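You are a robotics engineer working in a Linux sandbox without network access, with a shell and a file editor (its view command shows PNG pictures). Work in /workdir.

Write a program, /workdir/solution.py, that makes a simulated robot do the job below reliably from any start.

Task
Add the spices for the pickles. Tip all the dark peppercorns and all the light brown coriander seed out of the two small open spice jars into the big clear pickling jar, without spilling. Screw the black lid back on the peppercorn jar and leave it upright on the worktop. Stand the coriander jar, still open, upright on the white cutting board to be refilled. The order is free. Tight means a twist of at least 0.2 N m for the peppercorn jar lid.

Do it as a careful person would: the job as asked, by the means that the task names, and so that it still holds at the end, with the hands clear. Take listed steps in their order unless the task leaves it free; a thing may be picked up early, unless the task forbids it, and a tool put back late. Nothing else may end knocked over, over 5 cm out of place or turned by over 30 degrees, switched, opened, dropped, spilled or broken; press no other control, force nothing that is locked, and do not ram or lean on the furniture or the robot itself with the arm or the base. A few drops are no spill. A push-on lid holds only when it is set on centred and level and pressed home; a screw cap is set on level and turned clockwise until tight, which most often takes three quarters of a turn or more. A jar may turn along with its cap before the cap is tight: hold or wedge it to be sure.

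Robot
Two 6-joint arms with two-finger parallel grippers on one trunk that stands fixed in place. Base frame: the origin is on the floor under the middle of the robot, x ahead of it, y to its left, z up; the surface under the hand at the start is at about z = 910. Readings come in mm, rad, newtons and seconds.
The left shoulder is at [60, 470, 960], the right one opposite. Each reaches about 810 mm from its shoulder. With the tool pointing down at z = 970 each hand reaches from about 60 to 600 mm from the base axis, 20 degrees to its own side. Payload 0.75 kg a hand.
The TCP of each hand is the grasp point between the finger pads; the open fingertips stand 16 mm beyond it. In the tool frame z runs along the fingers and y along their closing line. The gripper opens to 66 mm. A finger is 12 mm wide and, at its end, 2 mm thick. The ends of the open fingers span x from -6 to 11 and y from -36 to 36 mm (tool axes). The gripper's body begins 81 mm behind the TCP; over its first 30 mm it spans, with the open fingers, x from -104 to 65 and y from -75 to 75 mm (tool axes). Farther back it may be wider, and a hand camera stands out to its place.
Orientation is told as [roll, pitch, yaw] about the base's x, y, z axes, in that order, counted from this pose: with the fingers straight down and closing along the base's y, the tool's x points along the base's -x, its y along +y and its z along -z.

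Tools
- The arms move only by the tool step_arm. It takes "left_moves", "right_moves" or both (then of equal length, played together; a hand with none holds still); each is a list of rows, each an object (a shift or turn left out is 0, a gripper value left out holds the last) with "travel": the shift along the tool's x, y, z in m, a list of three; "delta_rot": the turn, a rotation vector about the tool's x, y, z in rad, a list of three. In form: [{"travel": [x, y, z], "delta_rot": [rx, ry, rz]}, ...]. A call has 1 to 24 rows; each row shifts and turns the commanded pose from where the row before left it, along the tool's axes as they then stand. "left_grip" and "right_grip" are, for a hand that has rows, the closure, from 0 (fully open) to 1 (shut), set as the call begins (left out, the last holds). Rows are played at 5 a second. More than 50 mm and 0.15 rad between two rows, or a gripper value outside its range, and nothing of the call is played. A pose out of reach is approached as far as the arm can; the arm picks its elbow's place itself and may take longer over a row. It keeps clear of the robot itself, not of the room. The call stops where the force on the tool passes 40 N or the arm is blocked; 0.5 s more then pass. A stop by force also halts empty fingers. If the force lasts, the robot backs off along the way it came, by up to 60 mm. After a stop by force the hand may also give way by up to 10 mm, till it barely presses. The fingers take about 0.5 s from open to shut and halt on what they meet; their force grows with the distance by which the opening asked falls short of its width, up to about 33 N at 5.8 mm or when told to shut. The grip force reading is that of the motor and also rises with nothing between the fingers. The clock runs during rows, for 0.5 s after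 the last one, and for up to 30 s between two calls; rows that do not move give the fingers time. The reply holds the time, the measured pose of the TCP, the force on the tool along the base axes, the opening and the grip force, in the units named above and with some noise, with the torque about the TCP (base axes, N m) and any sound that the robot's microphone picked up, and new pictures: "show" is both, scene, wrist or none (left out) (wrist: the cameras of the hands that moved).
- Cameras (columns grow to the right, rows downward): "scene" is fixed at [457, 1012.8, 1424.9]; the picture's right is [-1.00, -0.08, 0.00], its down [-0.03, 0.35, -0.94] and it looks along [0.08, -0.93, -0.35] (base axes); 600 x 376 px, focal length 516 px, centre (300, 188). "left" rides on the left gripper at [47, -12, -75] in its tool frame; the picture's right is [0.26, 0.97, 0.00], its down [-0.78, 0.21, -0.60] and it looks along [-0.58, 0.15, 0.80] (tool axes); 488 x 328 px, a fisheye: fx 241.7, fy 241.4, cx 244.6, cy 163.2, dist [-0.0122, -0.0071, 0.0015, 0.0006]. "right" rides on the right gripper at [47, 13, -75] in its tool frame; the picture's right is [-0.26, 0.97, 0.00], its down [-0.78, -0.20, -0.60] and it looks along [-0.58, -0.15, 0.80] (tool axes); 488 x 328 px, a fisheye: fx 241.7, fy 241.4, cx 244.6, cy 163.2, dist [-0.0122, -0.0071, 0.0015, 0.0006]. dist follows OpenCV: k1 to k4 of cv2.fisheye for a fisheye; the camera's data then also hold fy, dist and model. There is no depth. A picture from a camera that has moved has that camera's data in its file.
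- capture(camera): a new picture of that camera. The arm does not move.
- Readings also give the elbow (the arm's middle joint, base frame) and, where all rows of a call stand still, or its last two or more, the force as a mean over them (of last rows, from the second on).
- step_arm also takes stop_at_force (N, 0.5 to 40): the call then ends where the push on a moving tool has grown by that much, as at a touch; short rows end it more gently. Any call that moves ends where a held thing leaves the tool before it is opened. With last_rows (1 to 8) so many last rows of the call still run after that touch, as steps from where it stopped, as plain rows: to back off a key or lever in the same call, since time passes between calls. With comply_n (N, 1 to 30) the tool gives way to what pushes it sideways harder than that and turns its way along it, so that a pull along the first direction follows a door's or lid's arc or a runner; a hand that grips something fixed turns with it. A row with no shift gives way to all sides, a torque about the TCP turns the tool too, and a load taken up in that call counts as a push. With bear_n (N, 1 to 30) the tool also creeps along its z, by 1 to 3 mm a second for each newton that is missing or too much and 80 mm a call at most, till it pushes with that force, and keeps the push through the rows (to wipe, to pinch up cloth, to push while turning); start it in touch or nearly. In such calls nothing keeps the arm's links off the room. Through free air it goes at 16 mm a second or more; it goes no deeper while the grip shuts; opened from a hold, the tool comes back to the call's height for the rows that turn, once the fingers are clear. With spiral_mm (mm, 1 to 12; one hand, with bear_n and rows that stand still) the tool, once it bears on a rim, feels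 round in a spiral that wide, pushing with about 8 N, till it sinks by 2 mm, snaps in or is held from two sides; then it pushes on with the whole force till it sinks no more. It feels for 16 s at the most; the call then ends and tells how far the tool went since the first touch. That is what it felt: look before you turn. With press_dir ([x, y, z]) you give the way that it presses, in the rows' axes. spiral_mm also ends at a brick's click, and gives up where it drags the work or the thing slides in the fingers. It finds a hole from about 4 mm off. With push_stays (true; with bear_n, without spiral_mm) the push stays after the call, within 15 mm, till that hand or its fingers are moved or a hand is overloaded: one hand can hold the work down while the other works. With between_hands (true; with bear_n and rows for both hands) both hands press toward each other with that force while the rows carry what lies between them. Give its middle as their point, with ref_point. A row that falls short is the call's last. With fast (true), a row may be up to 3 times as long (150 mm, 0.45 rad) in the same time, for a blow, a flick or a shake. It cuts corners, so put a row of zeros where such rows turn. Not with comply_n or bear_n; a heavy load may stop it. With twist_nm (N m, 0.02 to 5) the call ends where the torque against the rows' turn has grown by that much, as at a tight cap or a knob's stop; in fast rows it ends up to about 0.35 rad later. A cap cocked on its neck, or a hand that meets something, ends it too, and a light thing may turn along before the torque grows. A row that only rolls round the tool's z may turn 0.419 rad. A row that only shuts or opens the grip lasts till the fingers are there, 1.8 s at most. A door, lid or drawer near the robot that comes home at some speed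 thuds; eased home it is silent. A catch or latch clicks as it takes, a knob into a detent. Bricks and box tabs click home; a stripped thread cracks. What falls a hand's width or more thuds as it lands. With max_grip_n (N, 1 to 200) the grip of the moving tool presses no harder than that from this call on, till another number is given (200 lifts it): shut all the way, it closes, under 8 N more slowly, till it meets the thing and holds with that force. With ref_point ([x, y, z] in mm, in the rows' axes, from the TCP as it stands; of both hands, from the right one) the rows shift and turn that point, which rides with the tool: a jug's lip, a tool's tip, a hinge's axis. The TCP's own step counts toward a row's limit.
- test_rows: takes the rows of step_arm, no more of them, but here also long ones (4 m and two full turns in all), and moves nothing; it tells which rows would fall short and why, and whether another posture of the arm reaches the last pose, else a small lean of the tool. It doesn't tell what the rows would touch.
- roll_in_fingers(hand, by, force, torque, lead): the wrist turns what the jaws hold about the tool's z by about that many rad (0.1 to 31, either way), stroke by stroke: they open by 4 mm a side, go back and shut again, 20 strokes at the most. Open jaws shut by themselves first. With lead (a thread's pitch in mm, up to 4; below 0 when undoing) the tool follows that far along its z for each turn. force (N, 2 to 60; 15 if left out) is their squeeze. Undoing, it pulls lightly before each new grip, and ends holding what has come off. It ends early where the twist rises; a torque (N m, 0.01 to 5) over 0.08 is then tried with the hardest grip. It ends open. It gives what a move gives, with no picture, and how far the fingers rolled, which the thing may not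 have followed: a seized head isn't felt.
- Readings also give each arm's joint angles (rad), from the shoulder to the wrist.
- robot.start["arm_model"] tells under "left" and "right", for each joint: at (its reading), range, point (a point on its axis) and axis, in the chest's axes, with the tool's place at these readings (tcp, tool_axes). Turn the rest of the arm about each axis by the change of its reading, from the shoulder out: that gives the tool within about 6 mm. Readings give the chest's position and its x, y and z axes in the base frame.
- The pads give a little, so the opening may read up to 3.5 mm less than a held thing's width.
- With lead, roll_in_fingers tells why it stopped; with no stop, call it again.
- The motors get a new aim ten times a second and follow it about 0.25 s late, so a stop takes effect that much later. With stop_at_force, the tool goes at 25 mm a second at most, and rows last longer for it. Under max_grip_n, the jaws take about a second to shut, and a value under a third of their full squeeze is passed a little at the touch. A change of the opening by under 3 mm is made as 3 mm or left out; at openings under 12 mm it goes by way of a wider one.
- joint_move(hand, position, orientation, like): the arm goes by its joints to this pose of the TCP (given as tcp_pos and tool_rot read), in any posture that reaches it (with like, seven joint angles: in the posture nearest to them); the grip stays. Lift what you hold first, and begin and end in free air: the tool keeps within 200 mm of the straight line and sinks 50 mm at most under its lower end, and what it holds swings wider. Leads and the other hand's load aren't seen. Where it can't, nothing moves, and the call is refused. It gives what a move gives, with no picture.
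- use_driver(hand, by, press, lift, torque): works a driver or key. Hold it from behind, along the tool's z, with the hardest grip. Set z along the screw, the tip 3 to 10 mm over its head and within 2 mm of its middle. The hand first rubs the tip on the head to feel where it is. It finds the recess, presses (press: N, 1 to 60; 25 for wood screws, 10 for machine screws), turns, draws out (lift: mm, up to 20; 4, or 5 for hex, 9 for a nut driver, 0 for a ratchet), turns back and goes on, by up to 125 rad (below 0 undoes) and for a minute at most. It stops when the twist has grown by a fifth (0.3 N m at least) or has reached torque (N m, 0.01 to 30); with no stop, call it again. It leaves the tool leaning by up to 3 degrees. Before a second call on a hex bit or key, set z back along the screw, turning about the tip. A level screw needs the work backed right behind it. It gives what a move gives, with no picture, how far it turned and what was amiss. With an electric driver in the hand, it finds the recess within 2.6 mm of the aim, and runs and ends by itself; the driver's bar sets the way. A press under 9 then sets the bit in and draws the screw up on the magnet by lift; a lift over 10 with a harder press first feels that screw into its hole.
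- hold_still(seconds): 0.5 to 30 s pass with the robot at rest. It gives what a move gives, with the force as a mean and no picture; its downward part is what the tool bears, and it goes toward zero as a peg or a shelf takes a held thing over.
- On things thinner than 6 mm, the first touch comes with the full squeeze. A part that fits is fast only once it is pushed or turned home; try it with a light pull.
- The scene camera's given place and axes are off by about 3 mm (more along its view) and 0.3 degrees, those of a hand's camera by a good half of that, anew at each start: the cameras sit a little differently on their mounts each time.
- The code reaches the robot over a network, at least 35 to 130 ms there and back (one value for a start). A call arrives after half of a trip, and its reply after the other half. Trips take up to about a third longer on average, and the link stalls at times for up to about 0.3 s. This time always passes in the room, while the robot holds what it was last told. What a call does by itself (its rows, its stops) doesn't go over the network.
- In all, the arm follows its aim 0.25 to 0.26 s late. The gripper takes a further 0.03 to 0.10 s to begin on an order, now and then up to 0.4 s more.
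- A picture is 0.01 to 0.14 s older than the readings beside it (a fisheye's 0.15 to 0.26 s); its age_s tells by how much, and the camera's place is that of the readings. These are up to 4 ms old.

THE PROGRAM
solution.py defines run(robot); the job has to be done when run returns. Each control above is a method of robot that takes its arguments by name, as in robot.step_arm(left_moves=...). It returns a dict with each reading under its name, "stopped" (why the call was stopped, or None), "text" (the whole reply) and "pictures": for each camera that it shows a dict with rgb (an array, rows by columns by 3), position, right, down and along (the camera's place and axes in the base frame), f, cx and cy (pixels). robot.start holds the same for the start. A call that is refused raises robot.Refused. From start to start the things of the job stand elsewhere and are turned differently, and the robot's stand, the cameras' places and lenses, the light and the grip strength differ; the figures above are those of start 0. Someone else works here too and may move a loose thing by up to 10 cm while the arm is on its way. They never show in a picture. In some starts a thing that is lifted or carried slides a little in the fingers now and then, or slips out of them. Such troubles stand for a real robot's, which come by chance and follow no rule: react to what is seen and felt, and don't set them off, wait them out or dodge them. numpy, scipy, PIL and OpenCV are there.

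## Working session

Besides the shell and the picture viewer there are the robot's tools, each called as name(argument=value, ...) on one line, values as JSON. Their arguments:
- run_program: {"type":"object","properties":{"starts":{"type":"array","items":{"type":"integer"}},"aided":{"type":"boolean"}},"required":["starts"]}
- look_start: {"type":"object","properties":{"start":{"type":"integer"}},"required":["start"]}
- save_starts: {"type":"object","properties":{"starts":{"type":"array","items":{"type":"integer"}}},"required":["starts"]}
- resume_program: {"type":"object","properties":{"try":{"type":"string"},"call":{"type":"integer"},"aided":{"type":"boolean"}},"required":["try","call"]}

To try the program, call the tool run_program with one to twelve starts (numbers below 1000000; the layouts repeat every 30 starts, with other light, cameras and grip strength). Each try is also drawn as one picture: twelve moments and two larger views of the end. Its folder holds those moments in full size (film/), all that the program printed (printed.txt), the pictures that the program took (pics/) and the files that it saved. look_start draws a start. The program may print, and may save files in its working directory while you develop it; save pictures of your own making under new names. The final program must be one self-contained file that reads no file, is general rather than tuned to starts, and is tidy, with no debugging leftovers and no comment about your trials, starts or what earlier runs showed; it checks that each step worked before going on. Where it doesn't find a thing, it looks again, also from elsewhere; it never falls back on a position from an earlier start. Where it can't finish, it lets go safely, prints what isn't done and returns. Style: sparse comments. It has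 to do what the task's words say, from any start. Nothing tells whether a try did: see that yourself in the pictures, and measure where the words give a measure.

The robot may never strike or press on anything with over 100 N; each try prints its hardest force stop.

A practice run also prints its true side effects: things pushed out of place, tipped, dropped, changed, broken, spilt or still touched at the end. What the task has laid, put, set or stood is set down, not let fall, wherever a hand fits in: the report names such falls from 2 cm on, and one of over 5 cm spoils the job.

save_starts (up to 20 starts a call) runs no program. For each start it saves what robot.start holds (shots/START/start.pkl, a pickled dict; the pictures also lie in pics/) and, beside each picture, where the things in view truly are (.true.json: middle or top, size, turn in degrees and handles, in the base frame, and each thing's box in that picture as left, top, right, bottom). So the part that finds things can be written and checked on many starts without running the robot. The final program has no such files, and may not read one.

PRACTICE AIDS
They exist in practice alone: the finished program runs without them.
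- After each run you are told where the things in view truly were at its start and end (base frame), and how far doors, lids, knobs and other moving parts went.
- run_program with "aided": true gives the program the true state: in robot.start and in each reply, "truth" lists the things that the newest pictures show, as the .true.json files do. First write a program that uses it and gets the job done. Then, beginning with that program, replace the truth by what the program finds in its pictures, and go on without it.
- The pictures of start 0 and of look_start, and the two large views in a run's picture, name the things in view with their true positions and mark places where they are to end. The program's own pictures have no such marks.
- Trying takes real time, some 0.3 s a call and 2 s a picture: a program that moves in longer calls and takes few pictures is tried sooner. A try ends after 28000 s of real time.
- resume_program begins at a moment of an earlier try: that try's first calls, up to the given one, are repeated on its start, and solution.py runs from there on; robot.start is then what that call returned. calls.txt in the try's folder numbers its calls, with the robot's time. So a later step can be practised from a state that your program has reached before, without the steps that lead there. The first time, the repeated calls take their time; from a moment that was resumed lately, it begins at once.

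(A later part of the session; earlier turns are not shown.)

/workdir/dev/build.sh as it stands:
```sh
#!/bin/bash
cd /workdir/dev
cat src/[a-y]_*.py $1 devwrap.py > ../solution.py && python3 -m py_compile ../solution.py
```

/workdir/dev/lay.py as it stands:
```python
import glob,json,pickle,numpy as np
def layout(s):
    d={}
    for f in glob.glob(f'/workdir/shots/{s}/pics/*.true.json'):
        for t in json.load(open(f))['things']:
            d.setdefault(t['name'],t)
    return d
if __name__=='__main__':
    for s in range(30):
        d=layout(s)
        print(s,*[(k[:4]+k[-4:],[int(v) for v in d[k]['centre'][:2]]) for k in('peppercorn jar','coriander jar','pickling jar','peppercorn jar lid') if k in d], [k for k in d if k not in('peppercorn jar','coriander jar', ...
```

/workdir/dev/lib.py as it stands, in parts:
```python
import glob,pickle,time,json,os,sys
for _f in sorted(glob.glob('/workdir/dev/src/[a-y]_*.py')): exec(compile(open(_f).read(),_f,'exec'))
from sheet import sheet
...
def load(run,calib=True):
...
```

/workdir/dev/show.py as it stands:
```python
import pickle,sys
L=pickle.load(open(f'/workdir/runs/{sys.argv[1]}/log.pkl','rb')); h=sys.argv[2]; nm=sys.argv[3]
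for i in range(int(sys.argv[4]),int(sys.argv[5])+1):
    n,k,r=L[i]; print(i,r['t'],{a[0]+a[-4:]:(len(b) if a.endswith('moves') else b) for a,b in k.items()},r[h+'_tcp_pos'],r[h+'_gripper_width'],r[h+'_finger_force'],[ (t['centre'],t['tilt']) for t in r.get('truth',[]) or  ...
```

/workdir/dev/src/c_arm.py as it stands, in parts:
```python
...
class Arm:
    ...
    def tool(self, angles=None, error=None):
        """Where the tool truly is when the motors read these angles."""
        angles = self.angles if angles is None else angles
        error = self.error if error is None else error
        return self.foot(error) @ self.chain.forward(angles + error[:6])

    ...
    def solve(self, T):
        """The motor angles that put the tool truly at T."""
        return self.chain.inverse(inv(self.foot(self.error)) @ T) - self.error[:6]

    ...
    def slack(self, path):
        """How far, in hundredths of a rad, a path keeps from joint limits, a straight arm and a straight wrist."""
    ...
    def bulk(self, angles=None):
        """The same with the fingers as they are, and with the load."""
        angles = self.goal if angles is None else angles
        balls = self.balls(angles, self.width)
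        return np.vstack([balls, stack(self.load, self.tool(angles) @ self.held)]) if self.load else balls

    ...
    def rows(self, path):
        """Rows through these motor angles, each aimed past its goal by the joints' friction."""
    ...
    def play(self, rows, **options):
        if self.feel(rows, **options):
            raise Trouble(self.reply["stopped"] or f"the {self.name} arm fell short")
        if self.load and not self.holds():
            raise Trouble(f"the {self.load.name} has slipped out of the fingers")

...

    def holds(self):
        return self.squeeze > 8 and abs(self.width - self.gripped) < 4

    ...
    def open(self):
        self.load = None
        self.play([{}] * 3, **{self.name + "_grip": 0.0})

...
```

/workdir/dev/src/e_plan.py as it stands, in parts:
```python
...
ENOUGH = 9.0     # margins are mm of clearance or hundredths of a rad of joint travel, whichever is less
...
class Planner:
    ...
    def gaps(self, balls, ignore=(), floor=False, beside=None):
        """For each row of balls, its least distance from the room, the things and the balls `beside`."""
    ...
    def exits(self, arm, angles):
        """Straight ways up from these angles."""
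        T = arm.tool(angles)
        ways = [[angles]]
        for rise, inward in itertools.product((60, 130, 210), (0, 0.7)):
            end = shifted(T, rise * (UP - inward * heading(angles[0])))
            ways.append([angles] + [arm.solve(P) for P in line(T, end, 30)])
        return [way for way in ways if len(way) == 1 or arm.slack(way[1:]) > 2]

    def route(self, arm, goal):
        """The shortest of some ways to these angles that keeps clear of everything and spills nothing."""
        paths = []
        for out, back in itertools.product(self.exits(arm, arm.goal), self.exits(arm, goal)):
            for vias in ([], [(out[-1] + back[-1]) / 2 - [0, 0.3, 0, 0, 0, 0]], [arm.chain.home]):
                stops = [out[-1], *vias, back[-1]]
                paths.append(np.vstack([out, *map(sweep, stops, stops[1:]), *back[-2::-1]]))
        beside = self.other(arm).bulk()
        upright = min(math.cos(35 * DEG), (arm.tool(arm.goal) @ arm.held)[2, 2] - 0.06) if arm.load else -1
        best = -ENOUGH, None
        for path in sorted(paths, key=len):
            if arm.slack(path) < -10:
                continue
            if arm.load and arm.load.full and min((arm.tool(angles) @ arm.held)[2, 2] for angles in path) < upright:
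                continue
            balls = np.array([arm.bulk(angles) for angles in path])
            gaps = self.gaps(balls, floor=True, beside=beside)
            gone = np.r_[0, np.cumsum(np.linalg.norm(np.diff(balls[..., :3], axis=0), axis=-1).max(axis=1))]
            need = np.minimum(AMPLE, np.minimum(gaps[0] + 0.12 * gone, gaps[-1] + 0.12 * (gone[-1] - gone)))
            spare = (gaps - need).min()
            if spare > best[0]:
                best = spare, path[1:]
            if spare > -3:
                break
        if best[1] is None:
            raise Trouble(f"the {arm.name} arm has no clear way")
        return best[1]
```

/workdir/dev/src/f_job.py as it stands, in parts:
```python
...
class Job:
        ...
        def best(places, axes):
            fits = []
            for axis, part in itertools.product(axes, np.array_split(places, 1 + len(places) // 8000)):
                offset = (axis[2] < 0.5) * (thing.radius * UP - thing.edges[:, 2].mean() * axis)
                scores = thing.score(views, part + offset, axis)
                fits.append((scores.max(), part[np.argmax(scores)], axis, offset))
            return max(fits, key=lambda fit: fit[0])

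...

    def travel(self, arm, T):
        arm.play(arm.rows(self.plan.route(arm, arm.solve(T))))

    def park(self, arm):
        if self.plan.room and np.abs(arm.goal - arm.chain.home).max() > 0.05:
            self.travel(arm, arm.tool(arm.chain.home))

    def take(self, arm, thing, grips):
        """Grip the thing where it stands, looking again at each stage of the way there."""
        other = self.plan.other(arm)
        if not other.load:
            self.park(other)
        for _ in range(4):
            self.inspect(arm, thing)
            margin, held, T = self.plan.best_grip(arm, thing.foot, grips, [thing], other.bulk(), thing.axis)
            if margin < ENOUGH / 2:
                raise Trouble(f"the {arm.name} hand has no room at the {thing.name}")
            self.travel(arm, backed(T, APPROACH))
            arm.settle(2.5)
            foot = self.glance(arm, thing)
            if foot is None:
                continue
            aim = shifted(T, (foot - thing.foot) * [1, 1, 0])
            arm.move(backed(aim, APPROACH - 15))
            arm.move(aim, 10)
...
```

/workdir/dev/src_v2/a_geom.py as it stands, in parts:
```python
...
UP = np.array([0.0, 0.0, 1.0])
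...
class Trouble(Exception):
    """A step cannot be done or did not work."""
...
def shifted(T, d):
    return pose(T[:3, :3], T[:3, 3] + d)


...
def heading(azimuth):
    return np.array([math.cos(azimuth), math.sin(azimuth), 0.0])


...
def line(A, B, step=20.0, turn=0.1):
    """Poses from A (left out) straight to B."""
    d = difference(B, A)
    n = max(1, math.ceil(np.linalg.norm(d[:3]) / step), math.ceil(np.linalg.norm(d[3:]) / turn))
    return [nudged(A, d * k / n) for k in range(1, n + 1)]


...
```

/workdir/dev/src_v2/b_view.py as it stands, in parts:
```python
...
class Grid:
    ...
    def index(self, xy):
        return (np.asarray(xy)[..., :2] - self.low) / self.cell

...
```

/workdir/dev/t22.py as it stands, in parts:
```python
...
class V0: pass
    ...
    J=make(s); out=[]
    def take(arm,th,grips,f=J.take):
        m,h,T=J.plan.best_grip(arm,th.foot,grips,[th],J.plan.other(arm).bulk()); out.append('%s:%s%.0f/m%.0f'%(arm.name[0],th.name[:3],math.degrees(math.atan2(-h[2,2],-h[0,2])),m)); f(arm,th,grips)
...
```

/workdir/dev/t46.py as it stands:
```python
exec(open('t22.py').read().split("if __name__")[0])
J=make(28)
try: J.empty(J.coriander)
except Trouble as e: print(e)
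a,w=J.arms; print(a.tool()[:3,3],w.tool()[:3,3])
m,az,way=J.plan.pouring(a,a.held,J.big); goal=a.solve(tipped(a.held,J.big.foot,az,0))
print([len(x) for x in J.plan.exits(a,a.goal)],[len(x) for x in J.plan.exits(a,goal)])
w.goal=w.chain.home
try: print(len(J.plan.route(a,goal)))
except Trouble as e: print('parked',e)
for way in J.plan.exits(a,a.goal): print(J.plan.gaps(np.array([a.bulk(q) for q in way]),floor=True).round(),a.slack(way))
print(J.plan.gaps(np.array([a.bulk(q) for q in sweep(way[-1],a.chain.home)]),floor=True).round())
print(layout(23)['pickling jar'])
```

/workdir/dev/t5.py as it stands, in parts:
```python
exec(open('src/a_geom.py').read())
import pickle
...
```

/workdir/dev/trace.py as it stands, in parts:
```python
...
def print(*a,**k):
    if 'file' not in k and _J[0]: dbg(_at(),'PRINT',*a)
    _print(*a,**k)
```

```bash
cd /workdir/dev && cat > ed.py <<'E'
def sub(f,a,b):
    s=open(f).read(); assert s.count(a)==1,(f,a,s.count(a)); open(f,'w').write(s.replace(a,b))
def between(f,a,b,new):
    s=open(f).read(); i=s.index(a); j=s.index(b,i) if b else len(s); open(f,'w').write(s[:i]+new+s[j:])
A,B,C,D,E_,F=['/workdir/dev/src/'+n for n in('a_geom.py','b_view.py','c_arm.py','d_scene.py','e_plan.py','f_job.py')]
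E
python3 - <<'E'
from ed import *
sub(E_,'''        for rise, inward in itertools.product((60, 130, 210), (0, 0.7)):
            end = shifted(T, rise * (UP - inward * heading(angles[0])))
            ways.append([angles] + [arm.solve(P) for P in line(T, end, 30)])
''','''        for rise, way in itertools.product((60, 130, 210), (UP, UP - 0.7 * heading(angles[0]), 0.6 * UP - T[:3, 2] * [1, 1, 0])):
            ways.append([angles] + [arm.solve(P) for P in line(T, shifted(T, rise * way), 30)])
''')
sub(F,'''            if margin < ENOUGH / 2:
                raise Trouble(f"the {arm.name} hand has no room at the {thing.name}")''','''            if margin < -3:
                raise Trouble(f"the {arm.name} hand has no room at the {thing.name}")''')
E
export OMP_NUM_THREADS=1; (timeout 550 python3 t22.py 23 28 2 3 4 5 6 7 8 9 10 11 12 13 14 15 > /tmp/a.txt 2>&1 &  timeout 550 python3 t22.py 16 17 18 19 20 21 22 24 25 26 27 29 > /tmp/b.txt 2>&1; wait); cat /tmp/a.txt /tmp/b.txt | cut -c1-200 | sed 's/\/m30//g; s/l-stroke19//'
```

```text
23 cpu3 t354 r:cor45/m0 ->(312,-56) l:cor27/m9 ->(312,-56) r:cor20 ->(640,-368) l:pep20 ->(312,104) l:bla118/m29 ->(344,216) r:pep5 l:bla90/m20 
Trouble: the left arm has no clear way
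28 cpu2 t19 l:cor20/m15 !!'route < travel < pour < empty < <lambda> < attempt'
2 cpu2 t254 r:cor20 ->(656,-416) l:pep20 ->(312,104) r:pep5/m19 l:bla90/m13 
3 cpu5 t278 r:cor20 ->(632,-472) l:pep20 ->(328,232) l:bla104/m18 ->(424,184) r:pep5/m27 l:bla90/m25 
4 cpu24 t278 r:cor20 ->(704,-416) l:pep20 ->(376,232) l:bla90/m15 ->(472,184) r:pep5/m10 l:bla90/m24 
5 cpu19 t257 r:cor20 ->(696,-368) l:pep20 ->(376,152) r:pep5/m11 l:bla90/m21 l-stroke14
6 cpu2 t278 r:cor20 ->(696,-568) r:pep20 ->(376,136) l:bla104/m4 ->(472,120) r:pep5 l:bla90/m26 
7 cpu2 t279 r:cor20 ->(656,-416) l:pep20 ->(328,248) l:bla90/m20 ->(424,200) r:pep5/m2 l:bla90/m23 
8 cpu1 t252 r:cor20 ->(592,-368) l:pep20 ->(264,152) r:pep5/m22 l:bla90/m29 
9 cpu27 t268 r:cor20 ->(600,-416) l:pep20 ->(280,264) l:bla90/m10 ->(392,216) r:pep5/m7 l:bla90/m19 
10 cpu23 t333 r:cor20 ->(360,-8) l:cor20/m23 ->(360,-8) r:cor20/m26 ->(680,-472) l:pep20 ->(408,216) l:bla118/m17 ->(520,216) r:pep5/m19 l:bla90/m19 
11 cpu2 t275 r:cor20 ->(600,-464) l:pep20 ->(280,184) l:bla90/m14 ->(392,168) r:pep5 l:bla90 
12 cpu25 t265 r:cor20 ->(656,-416) l:pep20 ->(312,120) l:bla118/m29 ->(376,200) r:pep5 l:bla90/m21 
13 cpu1 t257 r:cor20 ->(600,-464) l:pep20 ->(264,72) r:pep5/m17 l:bla90/m18 
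14 cpu2 t324 l:cor20/m16 ->(312,40) r:cor34/m29 ->(656,-416) l:pep20 ->(312,72) l:bla118/m23 ->(344,200) r:pep5 l:bla90/m29 
15 cpu1 t258 r:cor20 ->(600,-464) l:pep20 ->(264,72) r:pep5/m17 l:bla90/m17 
16 cpu34 t250 r:cor20 ->(640,-368) l:pep20 ->(312,168) r:pep5/m20 l:bla90/m13 l-stroke13
17 cpu1 t254 r:cor20 ->(656,-416) l:pep20 ->(312,104) r:pep5/m20 l:bla90/m27 
18 cpu29 t276 r:cor20 ->(680,-472) l:pep20 ->(376,232) l:bla118/m20 ->(488,200) r:pep5/m18 l:bla90/m22 
19 cpu26 t268 r:cor20 ->(640,-368) l:pep20 ->(312,168) l:bla104/m24 ->(376,248) r:pep5 l:bla90 l-stroke13
20 cpu1 t254 r:cor20 ->(600,-464) l:pep20 ->(264,72) r:pep5/m18 l:bla90/m22 
21 cpu2 t274 r:cor20 ->(600,-464) l:pep20 ->(280,184) l:bla90/m15 ->(376,168) r:pep5 l:bla90/m27 
22 cpu5 t276 r:cor20 ->(600,-464) l:pep20 ->(328,232) l:bla118/m18 ->(440,216) r:pep5/m26 l:bla90/m25 
24 cpu1 t258 r:cor20 ->(600,-464) l:pep20 ->(264,72) r:pep5/m18 l:bla90/m16 
25 cpu1 t269 r:cor20 ->(632,-472) l:pep20 ->(312,72) l:bla118/m23 ->(376,152) r:pep5 l:bla90/m22 
26 cpu3 t278 r:cor20 ->(592,-568) l:pep20 ->(280,136) l:bla118/m27 ->(392,152) r:pep5 l:bla90/m20 
27 cpu1 t256 r:cor20/m14 ->(680,-472) l:pep20 ->(376,184) r:pep5/m17 l:bla90/m14 
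29 cpu1 t255 r:cor20 ->(600,-464) l:pep20 ->(264,72) r:pep5/m20 l:bla90/m21 
```

```bash
cd /workdir/dev && cat >> t46.py <<'E'
print('goal exits')
for way in J.plan.exits(a,goal)[:4]: print(J.plan.gaps(np.array([a.bulk(q) for q in way]),floor=True).round(),a.slack(way))
print(a.goal,a.tool()[:3,2],goal)
E
export OMP_NUM_THREADS=1; python3 t46.py | cut -c1-150
```

```text
the left arm has no clear way
[ 488.  -35. 1002.] [ 373.07  -72.48 1170.6 ]
[1, 3, 4, 4, 7, 6, 10, 9] [1, 3, 4, 4, 6, 7, 6, 8, 10, 10]
44
[25.] 37.893560480486045
[25. 25. 28.] 37.893560480486045
[25. 17. 10.  7.] 37.893560480486045
[25. 35. 46. 58.] 37.893560480486045
[25. 17.  9.  7.  3.  1.  6.] 37.893560480486045
[25. 38. 53. 67. 77. 80.] 37.893560480486045
[25. 16.  9.  7.  0.  6.  5. 16. 36. 59.] 37.893560480486045
[25. 38. 54. 67. 77. 80. 82. 84. 84.] 37.893560480486045
[ 87.  89.  91.  75.  58.  46.  37.  30.  27.  25.  28.  35.  45.  55.  64.  74.  86.  94.  97. 100. 106. 113. 116. 117. 117. 117. 117. 117. 117. 117.
{'name': 'pickling jar', 'centre': [500.0, 172.0, 1005.0], 'size': [125.0, 125.0, 190.0], 'yaw': 78.0, 'tilt': 0, 'foot_top_z': [910.0, 1100.0], 'box'
goal exits
[29.] 52.857464007191744
[29. 59. 89.] 52.857464007191744
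[29. 49. 69. 90.] 52.857464007191744
[29. 41. 54. 71.] 52.857464007191744
[-1.13  1.04  0.68  1.25  1.11 -1.57] [ 0.94  0.   -0.34] [-0.42  0.21  1.49 -1.46  0.65  1.56]
```

```bash
cd /workdir/dev && python3 - <<'E'
from ed import *
sub(E_,'''        if best[1] is None:
            raise Trouble(f"the {arm.name} arm has no clear way")
        return best[1]''','''        return best[1]''')
sub(E_,'''that keeps clear of everything and spills nothing."""''','''that keeps clear of everything and spills nothing, or None."""''')
between(F,"    def travel(","    def take(",'''    def travel(self, arm, T):
        other = self.plan.other(arm)
        path = self.plan.route(arm, arm.solve(T))
        if path is None and not other.load and not other.parked():
            aside = self.plan.route(other, other.chain.home)
            if aside is not None:
                other.play(other.rows(aside))
                path = self.plan.route(arm, arm.solve(T))
        if path is None:
            raise Trouble(f"the {arm.name} arm has no clear way")
        arm.play(arm.rows(path))

    def park(self, arm):
        if self.plan.room and not arm.parked():
            self.travel(arm, arm.tool(arm.chain.home))

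''')
sub(C,"    def holds(self):","    def parked(self):\n        return np.abs(self.goal - self.chain.home).max() < 0.05\n\n    def holds(self):")
E
export OMP_NUM_THREADS=1; python3 t22.py 28 | cut -c1-200; ./build.sh trace.py
```

```text
28 cpu5 t290 l:cor20/m15 ->(312,-56) r:cor20/m30 ->(640,-368) l:pep20/m30 ->(312,104) r:pep5/m20 l:bla90/m16 l-stroke19
```

run_program(starts=[1,4,5,6,9,10,14,16,19,23,27,28], aided=true)

```text
start 1: the program ran to its end; ended at 485 s after 271 calls; force stops 0; side effects: none; picture: runs/022_start1/film.png
truly, at the start (base frame, mm): peppercorn jar middle [438.0, 269.0, 956.0], turned 65.0 degrees; pickling jar middle [408.0, 15.0, 1005.0], turned -177.0 degrees; coriander jar middle [374.0, -153.0, 956.0], turned 25.0 degrees; cutting board top [649.0, -360.0, 920.0], turned -90.0 degrees; pickling cucumber middle [560.0, -337.0, 934.0], turned -132.0 degrees; kitchen scale tare button middle [574.0, 565.0, 929.0], slid to -0.0 (shut 0.0, open 2.0); pickling cucumber middle [536.0, -239.0, 935.0], turned -112.0 degrees; jar lid middle [600.0, 340.0, 916.0], turned -90.0 degrees; pickling cucumber middle [567.0, -255.0, 934.0], turned -113.0 degrees; peppercorn jar lid middle [330.0, 120.0, 917.0], turned -90.0 degrees; cutting board middle [649.0, -379.0, 915.0], turned -89.0 degrees; pickling cucumber middle [661.0, -361.0, 935.0], turned -174.0 degrees
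truly, at the end (base frame, mm): peppercorn jar middle [243.0, 101.0, 956.0], turned 31.0 degrees; pickling jar middle [408.0, 15.0, 1005.0], turned -177.0 degrees; coriander jar middle [605.0, -466.0, 966.0], turned 11.0 degrees; cutting board top [649.0, -360.0, 920.0], turned -90.0 degrees; pickling cucumber middle [560.0, -337.0, 934.0], turned -132.0 degrees; pickling cucumber middle [536.0, -239.0, 935.0], turned -112.0 degrees; peppercorn jar lid middle [243.0, 101.0, 999.0], turned -104.0 degrees; jar lid middle [600.0, 340.0, 916.0], turned -90.0 degrees; pickling cucumber middle [567.0, -255.0, 934.0], turned -113.0 degrees; cutting board middle [649.0, -379.0, 915.0], turned -89.0 degrees; pickling cucumber middle [661.0, -361.0, 935.0], turned -174.0 degrees; pickling cucumber middle [659.0, -313.0, 936.0], turned 173.0 degrees
truly, parts that move: kitchen scale tare button slides from 0 (shut) to 2 (open) mm: -0 at the start, -0 to -0 on the way, -0 at the end; top drawer slides from 0 (shut) to 475 (open) mm: 0 at the start, 0 to 0 on the way, 0 at the end; browning dial turns from 0 (shut) to 250 (open) degrees: 0 at the start, 0 to 0 on the way, 0 at the end; cancel button slides from 0 (shut) to 2 (open) mm: -0 at the start, -0 to -0 on the way, -0 at the end; second drawer slides from 0 (shut) to 475 (open) mm: 0 at the start, 0 to 0 on the way, 0 at the end
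All done.

start 4: the program ran to its end; ended at 630 s after 393 calls; force stops 0; side effects: none; picture: runs/022_start4/film.png
truly, at the start (base frame, mm): peppercorn jar middle [490.0, 182.0, 956.0], turned 95.0 degrees; pickling jar middle [516.0, 13.0, 1005.0], turned -91.0 degrees; coriander jar middle [437.0, -204.0, 956.0], turned -53.0 degrees; cutting board top [749.0, -310.0, 920.0], turned -90.0 degrees; peppercorn jar lid middle [430.0, 170.0, 917.0], turned -90.0 degrees
truly, at the end (base frame, mm): peppercorn jar middle [371.0, 108.0, 956.0], turned 78.0 degrees; pickling jar middle [516.0, 13.0, 1005.0], turned -91.0 degrees; coriander jar middle [710.0, -401.0, 966.0], turned -74.0 degrees; cutting board top [749.0, -310.0, 920.0], turned -90.0 degrees; peppercorn jar lid middle [371.0, 108.0, 999.0], turned 57.0 degrees
truly, parts that move: browning dial turns from 0 (shut) to 250 (open) degrees: 0 at the start, 0 to 0 on the way, 0 at the end; kitchen scale tare button slides from 0 (shut) to 2 (open) mm: -0 at the start, -0 to -0 on the way, -0 at the end; top drawer slides from 0 (shut) to 475 (open) mm: 0 at the start, 0 to 0 on the way, 0 at the end
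All done.

start 5: the program ran to its end; ended at 751 s after 403 calls; force stops 0; side effects: none; picture: runs/022_start5/film.png
truly, at the start (base frame, mm): peppercorn jar middle [500.0, 226.0, 956.0], turned 37.0 degrees; pickling jar middle [519.0, 62.0, 1005.0], turned 91.0 degrees; coriander jar middle [487.0, -173.0, 956.0], turned 34.0 degrees; cutting board top [749.0, -260.0, 920.0], turned -90.0 degrees; peppercorn jar lid middle [430.0, 220.0, 917.0], turned -90.0 degrees
truly, at the end (base frame, mm): peppercorn jar middle [363.0, 143.0, 956.0], turned 5.0 degrees; pickling jar middle [519.0, 62.0, 1005.0], turned 91.0 degrees; coriander jar middle [704.0, -360.0, 966.0], turned 55.0 degrees; peppercorn jar lid middle [363.0, 143.0, 999.0], turned 72.0 degrees; coriander jar lid middle [405.0, 20.0, 917.0], turned -90.0 degrees; paper towel middle [713.0, -6.0, 910.0], its own corners [[611.0, 62.0, 910.0], [597.0, -47.0, 910.0], [815.0, -73.0, 910.0], [829.0, 36.0, 910.0]], 100% lying open; pickling cucumber middle [636.0, -139.0, 935.0], turned -112.0 degrees; paper towel roll middle [741.0, -31.0, 945.0], turned 177.0 degrees; pickling cucumber middle [667.0, -155.0, 934.0], turned -113.0 degrees
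truly, parts that move: browning dial turns from 0 (shut) to 250 (open) degrees: 0 at the start, 0 to 0 on the way, 0 at the end; cancel button slides from 0 (shut) to 2 (open) mm: -0 at the start, -0 to -0 on the way, -0 at the end; kitchen scale tare button slides from 0 (shut) to 2 (open) mm: -0 at the start, -0 to -0 on the way, -0 at the end; top drawer slides from 0 (shut) to 475 (open) mm: 0 at the start, 0 to 0 on the way, 0 at the end
Trouble: the right hand has no room at the peppercorn jar
Trouble: the left arm fell short
Trouble: the left arm fell short
Trouble: the left arm fell short
EXC RuntimeError('dev time limit')

start 6: the program ran to its end; ended at 682 s after 366 calls; force stops 0; side effects: none; picture: runs/022_start6/film.png
truly, at the start (base frame, mm): peppercorn jar middle [445.0, 140.0, 956.0], turned -60.0 degrees; pickling jar middle [550.0, -64.0, 1005.0], turned -169.0 degrees; coriander jar middle [540.0, -268.0, 956.0], turned -39.0 degrees; cutting board top [749.0, -460.0, 920.0], turned -90.0 degrees; coriander jar lid middle [405.0, -180.0, 917.0], turned -90.0 degrees; pickling cucumber middle [636.0, -339.0, 935.0], turned -112.0 degrees; pickling cucumber middle [660.0, -437.0, 934.0], turned -132.0 degrees; pickling cucumber middle [667.0, -355.0, 934.0], turned -113.0 degrees
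truly, at the end (base frame, mm): peppercorn jar middle [375.0, 130.0, 956.0], turned -56.0 degrees; pickling jar middle [550.0, -64.0, 1005.0], turned -169.0 degrees; coriander jar middle [718.0, -566.0, 966.0], turned -3.0 degrees; cutting board top [749.0, -460.0, 920.0], turned -90.0 degrees; peppercorn jar lid middle [375.0, 130.0, 999.0], turned 179.0 degrees; coriander jar lid middle [405.0, -180.0, 917.0], turned -90.0 degrees; pickling cucumber middle [636.0, -339.0, 935.0], turned -112.0 degrees; pickling cucumber middle [660.0, -437.0, 934.0], turned -132.0 degrees; pickling cucumber middle [667.0, -355.0, 934.0], turned -113.0 degrees
truly, parts that move: kitchen scale tare button slides from 0 (shut) to 2 (open) mm: -0 at the start, -0 to -0 on the way, -0 at the end; browning dial turns from 0 (shut) to 250 (open) degrees: 0 at the start, 0 to 0 on the way, 0 at the end; cancel button slides from 0 (shut) to 2 (open) mm: -0 at the start, -0 to -0 on the way, -0 at the end; top drawer slides from 0 (shut) to 475 (open) mm: 0 at the start, 0 to 0 on the way, 0 at the end; second drawer slides from 0 (shut) to 475 (open) mm: 0 at the start, 0 to 0 on the way, 0 at the end
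Trouble: the black lid has slipped out of the fingers
All done.

start 9: the program ran to its end; ended at 502 s after 281 calls; force stops 0; side effects: none; picture: runs/022_start9/film.png
truly, at the start (base frame, mm): peppercorn jar middle [430.0, 229.0, 956.0], turned 98.0 degrees; pickling jar middle [409.0, 40.0, 1005.0], turned -1.0 degrees; coriander jar middle [427.0, -159.0, 956.0], turned -3.0 degrees; peppercorn jar lid middle [330.0, 170.0, 917.0], turned -90.0 degrees; kitchen scale tare button middle [574.0, 615.0, 929.0], slid to -0.0 (shut 0.0, open 2.0); pickling cucumber middle [560.0, -287.0, 934.0], turned -132.0 degrees; jar lid middle [600.0, 390.0, 916.0], turned -90.0 degrees; pickling cucumber middle [536.0, -189.0, 935.0], turned -112.0 degrees; pickling cucumber middle [567.0, -205.0, 934.0], turned -113.0 degrees; cutting board middle [649.0, -329.0, 915.0], turned -89.0 degrees
truly, at the end (base frame, mm): peppercorn jar middle [276.0, 54.0, 956.0], turned 70.0 degrees; pickling jar middle [409.0, 40.0, 1005.0], turned -1.0 degrees; coriander jar middle [588.0, -418.0, 966.0], turned 12.0 degrees; cutting board top [649.0, -310.0, 920.0], turned -90.0 degrees; pickling cucumber middle [560.0, -287.0, 934.0], turned -132.0 degrees; jar lid middle [600.0, 390.0, 916.0], turned -90.0 degrees; pickling cucumber middle [536.0, -189.0, 935.0], turned -112.0 degrees; pickling cucumber middle [567.0, -205.0, 934.0], turned -113.0 degrees; peppercorn jar lid middle [276.0, 54.0, 999.0], turned 106.0 degrees; cutting board middle [649.0, -329.0, 915.0], turned -89.0 degrees
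truly, parts that move: kitchen scale tare button slides from 0 (shut) to 2 (open) mm: -0 at the start, -0 to -0 on the way, -0 at the end; top drawer slides from 0 (shut) to 475 (open) mm: 0 at the start, 0 to 0 on the way, 0 at the end; browning dial turns from 0 (shut) to 250 (open) degrees: 0 at the start, 0 to 0 on the way, 0 at the end
All done.

start 10: the program ran to its end; ended at 608 s after 331 calls; force stops 0; side effects: none; picture: runs/022_start10/film.png
truly, at the start (base frame, mm): peppercorn jar middle [547.0, 301.0, 956.0], turned -65.0 degrees; pickling jar middle [558.0, 56.0, 1005.0], turned -86.0 degrees; coriander jar middle [452.0, -210.0, 956.0], turned 138.0 degrees; cutting board top [749.0, -360.0, 920.0], turned -90.0 degrees; peppercorn jar lid middle [430.0, 120.0, 917.0], turned -90.0 degrees; pickling cucumber middle [660.0, -337.0, 934.0], turned -132.0 degrees
truly, at the end (base frame, mm): peppercorn jar middle [359.0, 61.0, 956.0], turned -99.0 degrees; pickling jar middle [558.0, 56.0, 1005.0], turned -85.0 degrees; coriander jar middle [701.0, -462.0, 966.0], turned 145.0 degrees; cutting board top [749.0, -360.0, 920.0], turned -90.0 degrees; pickling cucumber middle [660.0, -337.0, 934.0], turned -132.0 degrees; peppercorn jar lid middle [359.0, 61.0, 999.0], turned -112.0 degrees
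truly, parts that move: browning dial turns from 0 (shut) to 250 (open) degrees: 0 at the start, 0 to 0 on the way, 0 at the end; kitchen scale tare button slides from 0 (shut) to 2 (open) mm: -0 at the start, -0 to -0 on the way, -0 at the end; top drawer slides from 0 (shut) to 475 (open) mm: 0 at the start, 0 to 0 on the way, 0 at the end
All done.

start 14: the program ran to its end; ended at 751 s after 395 calls; force stops 0; side effects: none; picture: runs/022_start14/film.png
truly, at the start (base frame, mm): peppercorn jar middle [387.0, 239.0, 956.0], turned 91.0 degrees; pickling jar middle [489.0, 118.0, 1005.0], turned 104.0 degrees; coriander jar middle [476.0, -170.0, 956.0], turned -111.0 degrees; cutting board top [699.0, -310.0, 920.0], turned -90.0 degrees; peppercorn jar lid middle [380.0, 170.0, 917.0], turned -90.0 degrees; pickling cucumber middle [610.0, -287.0, 934.0], turned -132.0 degrees; top drawer middle [509.0, 478.0, 784.0], slid to 0.0 (shut 0.0, open 475.0); jar lid middle [650.0, 390.0, 916.0], turned -90.0 degrees
truly, at the end (base frame, mm): peppercorn jar middle [327.0, 82.0, 956.0], turned 108.0 degrees; pickling jar middle [489.0, 118.0, 1005.0], turned 104.0 degrees; coriander jar middle [640.0, -411.0, 966.0], turned -118.0 degrees; cutting board top [699.0, -310.0, 920.0], turned -90.0 degrees; pickling cucumber middle [610.0, -287.0, 934.0], turned -132.0 degrees; peppercorn jar lid middle [327.0, 82.0, 999.0], turned -154.0 degrees; top drawer middle [509.0, 478.0, 784.0], slid to 0.0 (shut 0.0, open 475.0); jar lid middle [650.0, 390.0, 916.0], turned -90.0 degrees
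truly, parts that move: top drawer slides from 0 (shut) to 475 (open) mm: 0 at the start, 0 to 0 on the way, 0 at the end; kitchen scale tare button slides from 0 (shut) to 2 (open) mm: -0 at the start, -0 to -0 on the way, -0 at the end; browning dial turns from 0 (shut) to 250 (open) degrees: 0 at the start, 0 to 0 on the way, 0 at the end; second drawer slides from 0 (shut) to 475 (open) mm: 0 at the start, 0 to 0 on the way, 0 at the end
Trouble: stopped in row 6 (left hand): the held thing left the tool; the commanded pose is now the measured one
Trouble: the coriander jar is not empty yet
All done.

start 16: the program ran to its end; ended at 536 s after 280 calls; force stops 0; side effects: none; picture: runs/022_start16/film.png
truly, at the start (base frame, mm): peppercorn jar middle [426.0, 324.0, 956.0], turned 52.0 degrees; pickling jar middle [463.0, 87.0, 1005.0], turned 96.0 degrees; coriander jar middle [391.0, -109.0, 956.0], turned -179.0 degrees; cutting board top [699.0, -260.0, 920.0], turned -90.0 degrees; peppercorn jar lid middle [380.0, 220.0, 917.0], turned -90.0 degrees; jar lid middle [650.0, 440.0, 916.0], turned -90.0 degrees; top drawer middle [509.0, 528.0, 784.0], slid to 0.0 (shut 0.0, open 475.0); pickling cucumber middle [610.0, -237.0, 934.0], turned -132.0 degrees
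truly, at the end (base frame, mm): peppercorn jar middle [317.0, 162.0, 956.0], turned 26.0 degrees; pickling jar middle [463.0, 87.0, 1005.0], turned 96.0 degrees; coriander jar middle [644.0, -362.0, 966.0], turned 154.0 degrees; cutting board top [699.0, -260.0, 920.0], turned -90.0 degrees; peppercorn jar lid middle [317.0, 162.0, 999.0], turned -88.0 degrees; jar lid middle [650.0, 440.0, 916.0], turned -90.0 degrees; top drawer middle [509.0, 528.0, 784.0], slid to 0.0 (shut 0.0, open 475.0); pickling cucumber middle [610.0, -237.0, 934.0], turned -132.0 degrees
truly, parts that move: top drawer slides from 0 (shut) to 475 (open) mm: 0 at the start, 0 to 0 on the way, 0 at the end; kitchen scale tare button slides from 0 (shut) to 2 (open) mm: -0 at the start, -0 to -0 on the way, -0 at the end; second drawer slides from 0 (shut) to 475 (open) mm: 0 at the start, 0 to 0 on the way, 0 at the end
All done.

start 19: the program ran to its end; ended at 755 s after 399 calls; force stops 0; side effects: none; picture: runs/022_start19/film.png
truly, at the start (base frame, mm): peppercorn jar middle [432.0, 358.0, 956.0], turned -71.0 degrees; pickling jar middle [466.0, 102.0, 1005.0], turned -163.0 degrees; coriander jar middle [372.0, -87.0, 956.0], turned 1.0 degrees; peppercorn jar lid middle [380.0, 220.0, 917.0], turned -90.0 degrees; jar lid middle [650.0, 440.0, 916.0], turned -90.0 degrees; top drawer middle [509.0, 528.0, 784.0], slid to 0.0 (shut 0.0, open 475.0); pickling cucumber middle [610.0, -237.0, 934.0], turned -132.0 degrees
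truly, at the end (base frame, mm): peppercorn jar middle [316.0, 163.0, 956.0], turned -155.0 degrees; pickling jar middle [466.0, 102.0, 1005.0], turned -163.0 degrees; coriander jar middle [655.0, -358.0, 966.0], turned 6.0 degrees; cutting board top [699.0, -260.0, 920.0], turned -90.0 degrees; coriander jar lid middle [355.0, 20.0, 917.0], turned -90.0 degrees; peppercorn jar lid middle [316.0, 163.0, 999.0], turned 14.0 degrees; pickling cucumber middle [586.0, -139.0, 935.0], turned -112.0 degrees; pickling cucumber middle [617.0, -155.0, 934.0], turned -113.0 degrees; paper towel middle [663.0, -6.0, 910.0], its own corners [[561.0, 62.0, 910.0], [547.0, -47.0, 910.0], [765.0, -73.0, 910.0], [779.0, 36.0, 910.0]], 100% lying open; paper towel roll middle [691.0, -31.0, 945.0], turned 177.0 degrees; pickling cucumber middle [610.0, -237.0, 934.0], turned -132.0 degrees; jar lid middle [650.0, 440.0, 916.0], turned -90.0 degrees; top drawer middle [509.0, 528.0, 784.0], slid to 0.0 (shut 0.0, open 475.0); pickling cucumber middle [739.0, -124.0, 935.0], turned -178.0 degrees
truly, parts that move: top drawer slides from 0 (shut) to 475 (open) mm: 0 at the start, 0 to 0 on the way, 0 at the end; kitchen scale tare button slides from 0 (shut) to 2 (open) mm: -0 at the start, -0 to -0 on the way, -0 at the end
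Trouble: the coriander jar has slipped out of the fingers
Trouble: the peppercorn jar is not empty yet
Trouble: the peppercorn jar has slipped out of the fingers
Trouble: the peppercorn jar is not empty yet
EXC RuntimeError('dev time limit')

start 23: the program ran to its end; ended at 622 s after 312 calls; force stops 0; side effects: none; picture: runs/022_start23/film.png
truly, at the start (base frame, mm): peppercorn jar middle [377.0, 297.0, 956.0], turned 136.0 degrees; pickling jar middle [500.0, 172.0, 1005.0], turned 78.0 degrees; coriander jar middle [517.0, 58.0, 956.0], turned -84.0 degrees; cutting board top [699.0, -260.0, 920.0], turned -90.0 degrees; peppercorn jar lid middle [380.0, 220.0, 917.0], turned -90.0 degrees; jar lid middle [650.0, 440.0, 916.0], turned -90.0 degrees; top drawer middle [509.0, 528.0, 784.0], slid to 0.0 (shut 0.0, open 475.0); pickling cucumber middle [610.0, -237.0, 934.0], turned -132.0 degrees
truly, at the end (base frame, mm): peppercorn jar middle [321.0, 154.0, 956.0], turned 95.0 degrees; pickling jar middle [500.0, 172.0, 1005.0], turned 78.0 degrees; coriander jar middle [517.0, 58.0, 956.0], turned -84.0 degrees; cutting board top [699.0, -260.0, 920.0], turned -90.0 degrees; peppercorn jar lid middle [321.0, 154.0, 999.0], turned 78.0 degrees; jar lid middle [650.0, 440.0, 916.0], turned -90.0 degrees; pickling cucumber middle [610.0, -237.0, 934.0], turned -132.0 degrees
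truly, parts that move: top drawer slides from 0 (shut) to 475 (open) mm: 0 at the start, 0 to 0 on the way, 0 at the end; kitchen scale tare button slides from 0 (shut) to 2 (open) mm: -0 at the start, -0 to -0 on the way, -0 at the end; second drawer slides from 0 (shut) to 475 (open) mm: 0 at the start, 0 to 0 on the way, 0 at the end
Trouble: the right hand has no room at the coriander jar
Trouble: the right hand has no room at the coriander jar
Trouble: the right hand has no room at the coriander jar
Trouble: the right hand has no room at the coriander jar
Trouble: the right hand has no room at the coriander jar
Trouble: the right hand has no room at the coriander jar
Trouble: the right hand has no room at the coriander jar
Trouble: the right hand has no room at the coriander jar
Trouble: the right hand has no room at the coriander jar
Trouble: the right hand has no room at the coriander jar
Not done: tip the coriander in; stand the coriander jar on the board.

start 27: the program ran to its end; ended at 500 s after 274 calls; force stops 0; side effects: none; picture: runs/022_start27/film.png
truly, at the start (base frame, mm): peppercorn jar middle [482.0, 268.0, 956.0], turned -119.0 degrees; pickling jar middle [509.0, -50.0, 1005.0], turned 98.0 degrees; coriander jar middle [559.0, -202.0, 956.0], turned -98.0 degrees; cutting board top [749.0, -360.0, 920.0], turned -90.0 degrees; peppercorn jar lid middle [430.0, 120.0, 917.0], turned -90.0 degrees; pickling cucumber middle [660.0, -337.0, 934.0], turned -132.0 degrees
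truly, at the end (base frame, mm): peppercorn jar middle [359.0, 83.0, 956.0], turned -156.0 degrees; pickling jar middle [509.0, -50.0, 1005.0], turned 98.0 degrees; coriander jar middle [688.0, -469.0, 966.0], turned -86.0 degrees; cutting board top [749.0, -360.0, 920.0], turned -90.0 degrees; peppercorn jar lid middle [359.0, 83.0, 999.0], turned 144.0 degrees; pickling cucumber middle [660.0, -337.0, 934.0], turned -132.0 degrees
truly, parts that move: kitchen scale tare button slides from 0 (shut) to 2 (open) mm: -0 at the start, -0 to -0 on the way, -0 at the end; browning dial turns from 0 (shut) to 250 (open) degrees: 0 at the start, 0 to 0 on the way, 0 at the end; top drawer slides from 0 (shut) to 475 (open) mm: 0 at the start, 0 to 0 on the way, 0 at the end
All done.

start 28: the program ran to its end; ended at 541 s after 270 calls; force stops 0; side effects: none; picture: runs/022_start28/film.png
truly, at the start (base frame, mm): peppercorn jar middle [414.0, 299.0, 956.0], turned -157.0 degrees; pickling jar middle [502.0, 119.0, 1005.0], turned -176.0 degrees; coriander jar middle [488.0, -35.0, 956.0], turned 64.0 degrees; cutting board top [699.0, -260.0, 920.0], turned -90.0 degrees; peppercorn jar lid middle [380.0, 220.0, 917.0], turned -90.0 degrees; jar lid middle [650.0, 440.0, 916.0], turned -90.0 degrees; top drawer middle [509.0, 528.0, 784.0], slid to 0.0 (shut 0.0, open 475.0); pickling cucumber middle [610.0, -237.0, 934.0], turned -132.0 degrees
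truly, at the end (base frame, mm): peppercorn jar middle [321.0, 106.0, 956.0], turned -130.0 degrees; pickling jar middle [502.0, 119.0, 1005.0], turned -176.0 degrees; coriander jar middle [647.0, -359.0, 966.0], turned 35.0 degrees; cutting board top [699.0, -260.0, 920.0], turned -90.0 degrees; peppercorn jar lid middle [321.0, 106.0, 999.0], turned 10.0 degrees; jar lid middle [650.0, 440.0, 916.0], turned -90.0 degrees; pickling cucumber middle [610.0, -237.0, 934.0], turned -132.0 degrees
truly, parts that move: top drawer slides from 0 (shut) to 475 (open) mm: 0 at the start, 0 to 0 on the way, 0 at the end; kitchen scale tare button slides from 0 (shut) to 2 (open) mm: -0 at the start, -0 to -0 on the way, -0 at the end; second drawer slides from 0 (shut) to 475 (open) mm: 0 at the start, 0 to 0 on the way, 0 at the end
All done.
```

```bash
cd /workdir/dev; grep -h seeds ../runs/022*/dbg.txt | awk '{printf "%s ",$4}'; echo; grep -h settled ../runs/022*/dbg.txt | python3 -c "
import sys,numpy as np,collections
d=collections.defaultdict(list)
for l in sys.stdin: w=l.split(); d[w[3]].append(float(w[4]))
for k,v in d.items(): print(k,len(v),np.percentile(v,[50,90,100]))"; for r in 1 4 5 6 9 10 14 16 19 23 27 28; do echo -n "$r: "; grep -E "pin ring|FEEL.*(3|5) " ../runs/022_start$r/dbg.txt | grep -v "stopped" | awk '/ring/{printf "ring %s ",$5} /FEEL/{printf "spiral%s ",$5}'; echo; done; for r in 5 6 14 19; do echo == $r; grep -B3 PRINT ../runs/022_start$r/dbg.txt | grep -v settled | sed -e 's/peppercorn jar/PJ/g; s/coriander jar/CJ/g; s/  */ /g' | cut -c1-150 | head -17; done
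```

```text
0.00 0.00 0.00 0.15 0.25 0.00 0.00 0.00 0.09 0.02 0.21 0.24 0.14 0.05 0.02 0.00 0.00 0.00 0.00 0.08 0.00 0.03 0.00 0.01 0.00 0.07 
2.5 75 [1.7 2.3 3.4]
1.5 121 [1.1 1.5 9.2]
3 55 [2.1  2.86 3.  ]
2 12 [0.95 1.38 1.4 ]
0.7 12 [1.45 2.17 2.5 ]
1.2 48 [0.9 1.6 4.3]
1: ring 0.63 
4: ring 0.60 
5: ring 0.56 spiral[] spiral[] spiral[] 
6: ring 0.55 
9: ring 0.59 
10: ring 0.54 
14: ring 0.71 
16: ring 0.61 
19: ring 0.61 
23: ring 0.56 spiral3 
27: ring 0.54 
28: ring 0.75 
== 5
145 319s search PJ 1 12 0.23 [344.3 151.2 910. ] err [-109.7 -10.8] 
147 323s search PJ 1 12 0.07 [349.6 126.3 910. ] err [-104.4 -35.7] 
147 323s search PJ 3 112 0.30 [454.4 164.2 910. ] err [0.4 2.2] 
147 323s PRINT Trouble: the right hand has no room at the PJ
--
290 520s pin top 0.94 [-1.5 2. 0. ] err [0.1 1.7] z 999 t 0
299 530s FEEL left [] F [-8.3, 9.0, -5.7] Mz 0.01 0.01 tcp [ 364.3 145.3 1014.4] roll -70
299 530s PRINT Trouble: the left arm fell short
--
329 599s pin top 0.76 [ 3.6 -0.9 0. ] err [1.9 0.2] z 999 t 0
337 608s FEEL left [] F [-1.9, 0.7, -0.2] Mz 0.04 -0.09 tcp [ 362.5 142.1 1012.8] roll -161
337 608s PRINT Trouble: the left arm fell short
--
369 680s pin top 0.78 [3.4 0.5 0. ] err [0.8 0.7] z 1000 t 0
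376 688s FEEL left [] F [3.3, -1.6, 2.6] Mz 0.03 -0.11 tcp [ 364.4 143.3 1013.7] roll -162
376 688s PRINT Trouble: the left arm fell short
--
== 6
176 391s pin lid 0.64 [-0.5 0.2 2.5] err [-6.5 -2.6] z 917 t 0
176 391s glance black lid [-4. 1.3 2.5] err [-6.5 -2.6]
178 394s PRINT Trouble: the black lid has slipped out of the fingers
--
365 677s > park left
365 677s > release right
365 677s > park right
366 682s PRINT All done.
== 14
56 142s > inspect right pickling jar 
58 148s search pickling jar 1 12 0.24 [494.5 128.3 910. ] err [ 5.5 10.3] 
59 150s FEEL left stopped in row 6 (left hand): the held thing left the tool; the commanded pose is now the [] F [-11.3, 19.9, -7.6] Mz -0.18 -0.07 tc
59 150s PRINT Trouble: stopped in row 6 (left hand): the held thing left the tool; the commanded pose is now the measured one
--
113 270s refit CJ 0.28 foot [-1. 0. -1.8] -2.5 err [-0.3 14.9 8.3] tilt 155/154 w 45.8
117 277s seeds 0.25
117 277s PRINT Trouble: the CJ is not empty yet
--
394 746s > park left
394 746s > release right
394 746s > park right
395 751s PRINT All done.
== 19
43 126s glance CJ [-0.9 1.8 0. ] err [-8.6 -4.6]
47 131s glance CJ [-1.1 2.8 0. ] err [-8.8 -3.6]
49 134s PRINT Trouble: the CJ has slipped out of the fingers
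--
144 314s refit PJ 0.29 foot [ 0. 0. -4.] 0.0 err [-9.6 1.3 5.9] tilt 155/155 w 43.6
148 322s seeds 0.21
148 322s PRINT Trouble: the PJ is not empty yet
--
172 364s glance PJ [0.8 0.6 0. ] err [-3.1 -1.5]
176 369s PRINT Trouble: the PJ has slipped out of the fingers
--
218 448s refit PJ 0.22 foot [0.4 0. 1. ] -1.5 err [-10.9 2.9 7.7] tilt 161/155 w 45.2
222 456s seeds 0.24
222 456s PRINT Trouble: the PJ is not empty yet
--
394 740s > park left
398 750s > inspect right capped jar
```

```bash
cd /workdir/dev && python3 capsum.py 022_start5 | cut -c1-170 | head -30; python3 - <<'E'
import pickle
L=pickle.load(open('/workdir/runs/022_start5/log.pkl','rb'))
for i in 299,337: print(L[i][2]['text'][:420].replace('\n',' | '),L[i][1],L[i][2]['left_joint angles'] if 'left_joint angles' in L[i][2] else '')
E
python3 show.py 022_start6 left "peppercorn jar lid" 175 181 | cut -c1-170; python3 show.py 022_start19 right "coriander jar" 47 51 | cut -c1-170
```

```text
== 022_start5
  147 323s PRINT Trouble: the right hand has no room at the peppercorn jar
  233  12 10 6 4 9 4 6 7 4 6 7 |open hw46 rel253 z1001 t1 jt1
    5 6 3 5 5 5 5 3 6 4 5 4 6 7 8 9 9 10 8 5 12 27 |open hw46 rel82 z999 t1 jt1
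    28 41 40 |open hw46 rel70 z999 t0 jt0
    44 75 |open hw46 rel67 z999 t0 jt0 END w 65.9 f 0 hw 45.9 hf 33
  299 530s PRINT Trouble: the left arm fell short
  326  83 95 |open hw46 rel67 z999 t0 jt0 END w 65.9 f 0 hw 45.9 hf 33
  337 608s PRINT Trouble: the left arm fell short
  366  82 107 |open hw46 rel67 z999 t1 jt1 END w 65.9 f 0 hw 45.9 hf 33
  376 688s PRINT Trouble: the left arm fell short
  403 751s PRINT EXC RuntimeError('dev time limit')
t: 529.6 | left_tcp_pos: [361.9, 142.5, 1014.2] | left_tool_rot: [-0.017, 0.026, 0.419] | left_wrist_force: [-8.3, 9.0, -5.7] | left_mean force: [-4.72, 5.79, -3.17] | left_ft_torque: [-0.29, -0.16, 0.01] | left_gripper_width: 65.9 | left_finger_force: 0.2 | left_joint angles: [0.812, 0.297, 0.0, 1.328, 0.031, 1.511, 1.229] | left_elbow: [159.0, 364.9, 1230.1] | left hand out of reach, approached as far as the arm can: row 1 (row 1: the {'left_moves': [{}, {}, {}], 'left_grip': 0.0} [0.812, 0.297, 0.0, 1.328, 0.031, 1.511, 1.229]
t: 607.7 | left_tcp_pos: [360.1, 139.4, 1012.7] | left_tool_rot: [0.03, 0.026, 1.995] | left_wrist_force: [-1.9, 0.7, -0.2] | left_mean force: [-1.11, 0.94, -0.85] | left_ft_torque: [-0.07, -0.21, 0.04] | left_gripper_width: 65.9 | left_finger_force: 0.0 | left_joint angles: [0.817, 0.295, 0.0, 1.335, 0.037, 1.497, 2.808] | left_elbow: [158.0, 365.1, 1230.0] | left hand out of reach, approached as far as the arm can: row 1 (row 1: the a {'left_moves': [{}, {}, {}], 'left_grip': 0.0} [0.817, 0.295, 0.0, 1.335, 0.037, 1.497, 2.808]
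175 389.9 {'loves': 3} [458.0, 98.8, 929.5] 65.9 0.1 [([460.0, 106.0, 917.0], 0)]  
176 390.8 {'loves': 1, 'sshow': 'wrist'} [458.1, 99.0, 929.1] 65.9 0.1 [([460.0, 106.0, 917.0], 0)]  
177 392.3 {'loves': 3, 'lgrip': 1.0} [457.0, 98.7, 927.5] 39.1 33.3 [([459.0, 106.0, 918.0], 0)]  
178 393.8 {'loves': 4} [456.5, 98.9, 963.6] 40.0 0.5 [([459.0, 107.0, 954.0], 0)]  
179 394.9 {'sonds': 0.5} [456.7, 98.5, 965.1] 39.1 32.9 [([459.0, 106.0, 955.0], 0)]  
180 396.0 {'sonds': 0.5} [456.8, 98.4, 965.3] 39.1 32.9 [([459.0, 106.0, 955.0], 0)]  
181 397.9 {'roves': 3, 'rgrip': 0.0} [456.9, 98.3, 965.6] 39.1 32.8 [([459.0, 106.0, 956.0], 0)]  
47 130.7 {'roves': 1, 'sshow': 'wrist'} [358.2, -85.5, 955.2] 66.0 0.1 [([372.0, -87.0, 956.0], 0)]  
48 132.2 {'roves': 3, 'rgrip': 1.0} [358.5, -84.9, 955.6] 45.6 32.6 [([373.0, -88.0, 957.0], 0)]  
49 134.1 {'roves': 4} [358.1, -82.6, 993.4] 34.2 32.6 [([376.0, -86.0, 957.0], 1)]  
50 135.2 {'sonds': 0.5} [358.2, -82.5, 993.7] 34.2 32.8 [([376.0, -86.0, 957.0], 1)]  
51 136.2 {'sonds': 0.5} [358.3, -81.9, 994.2] 34.2 32.5 [([376.0, -86.0, 958.0], 1)]  
```

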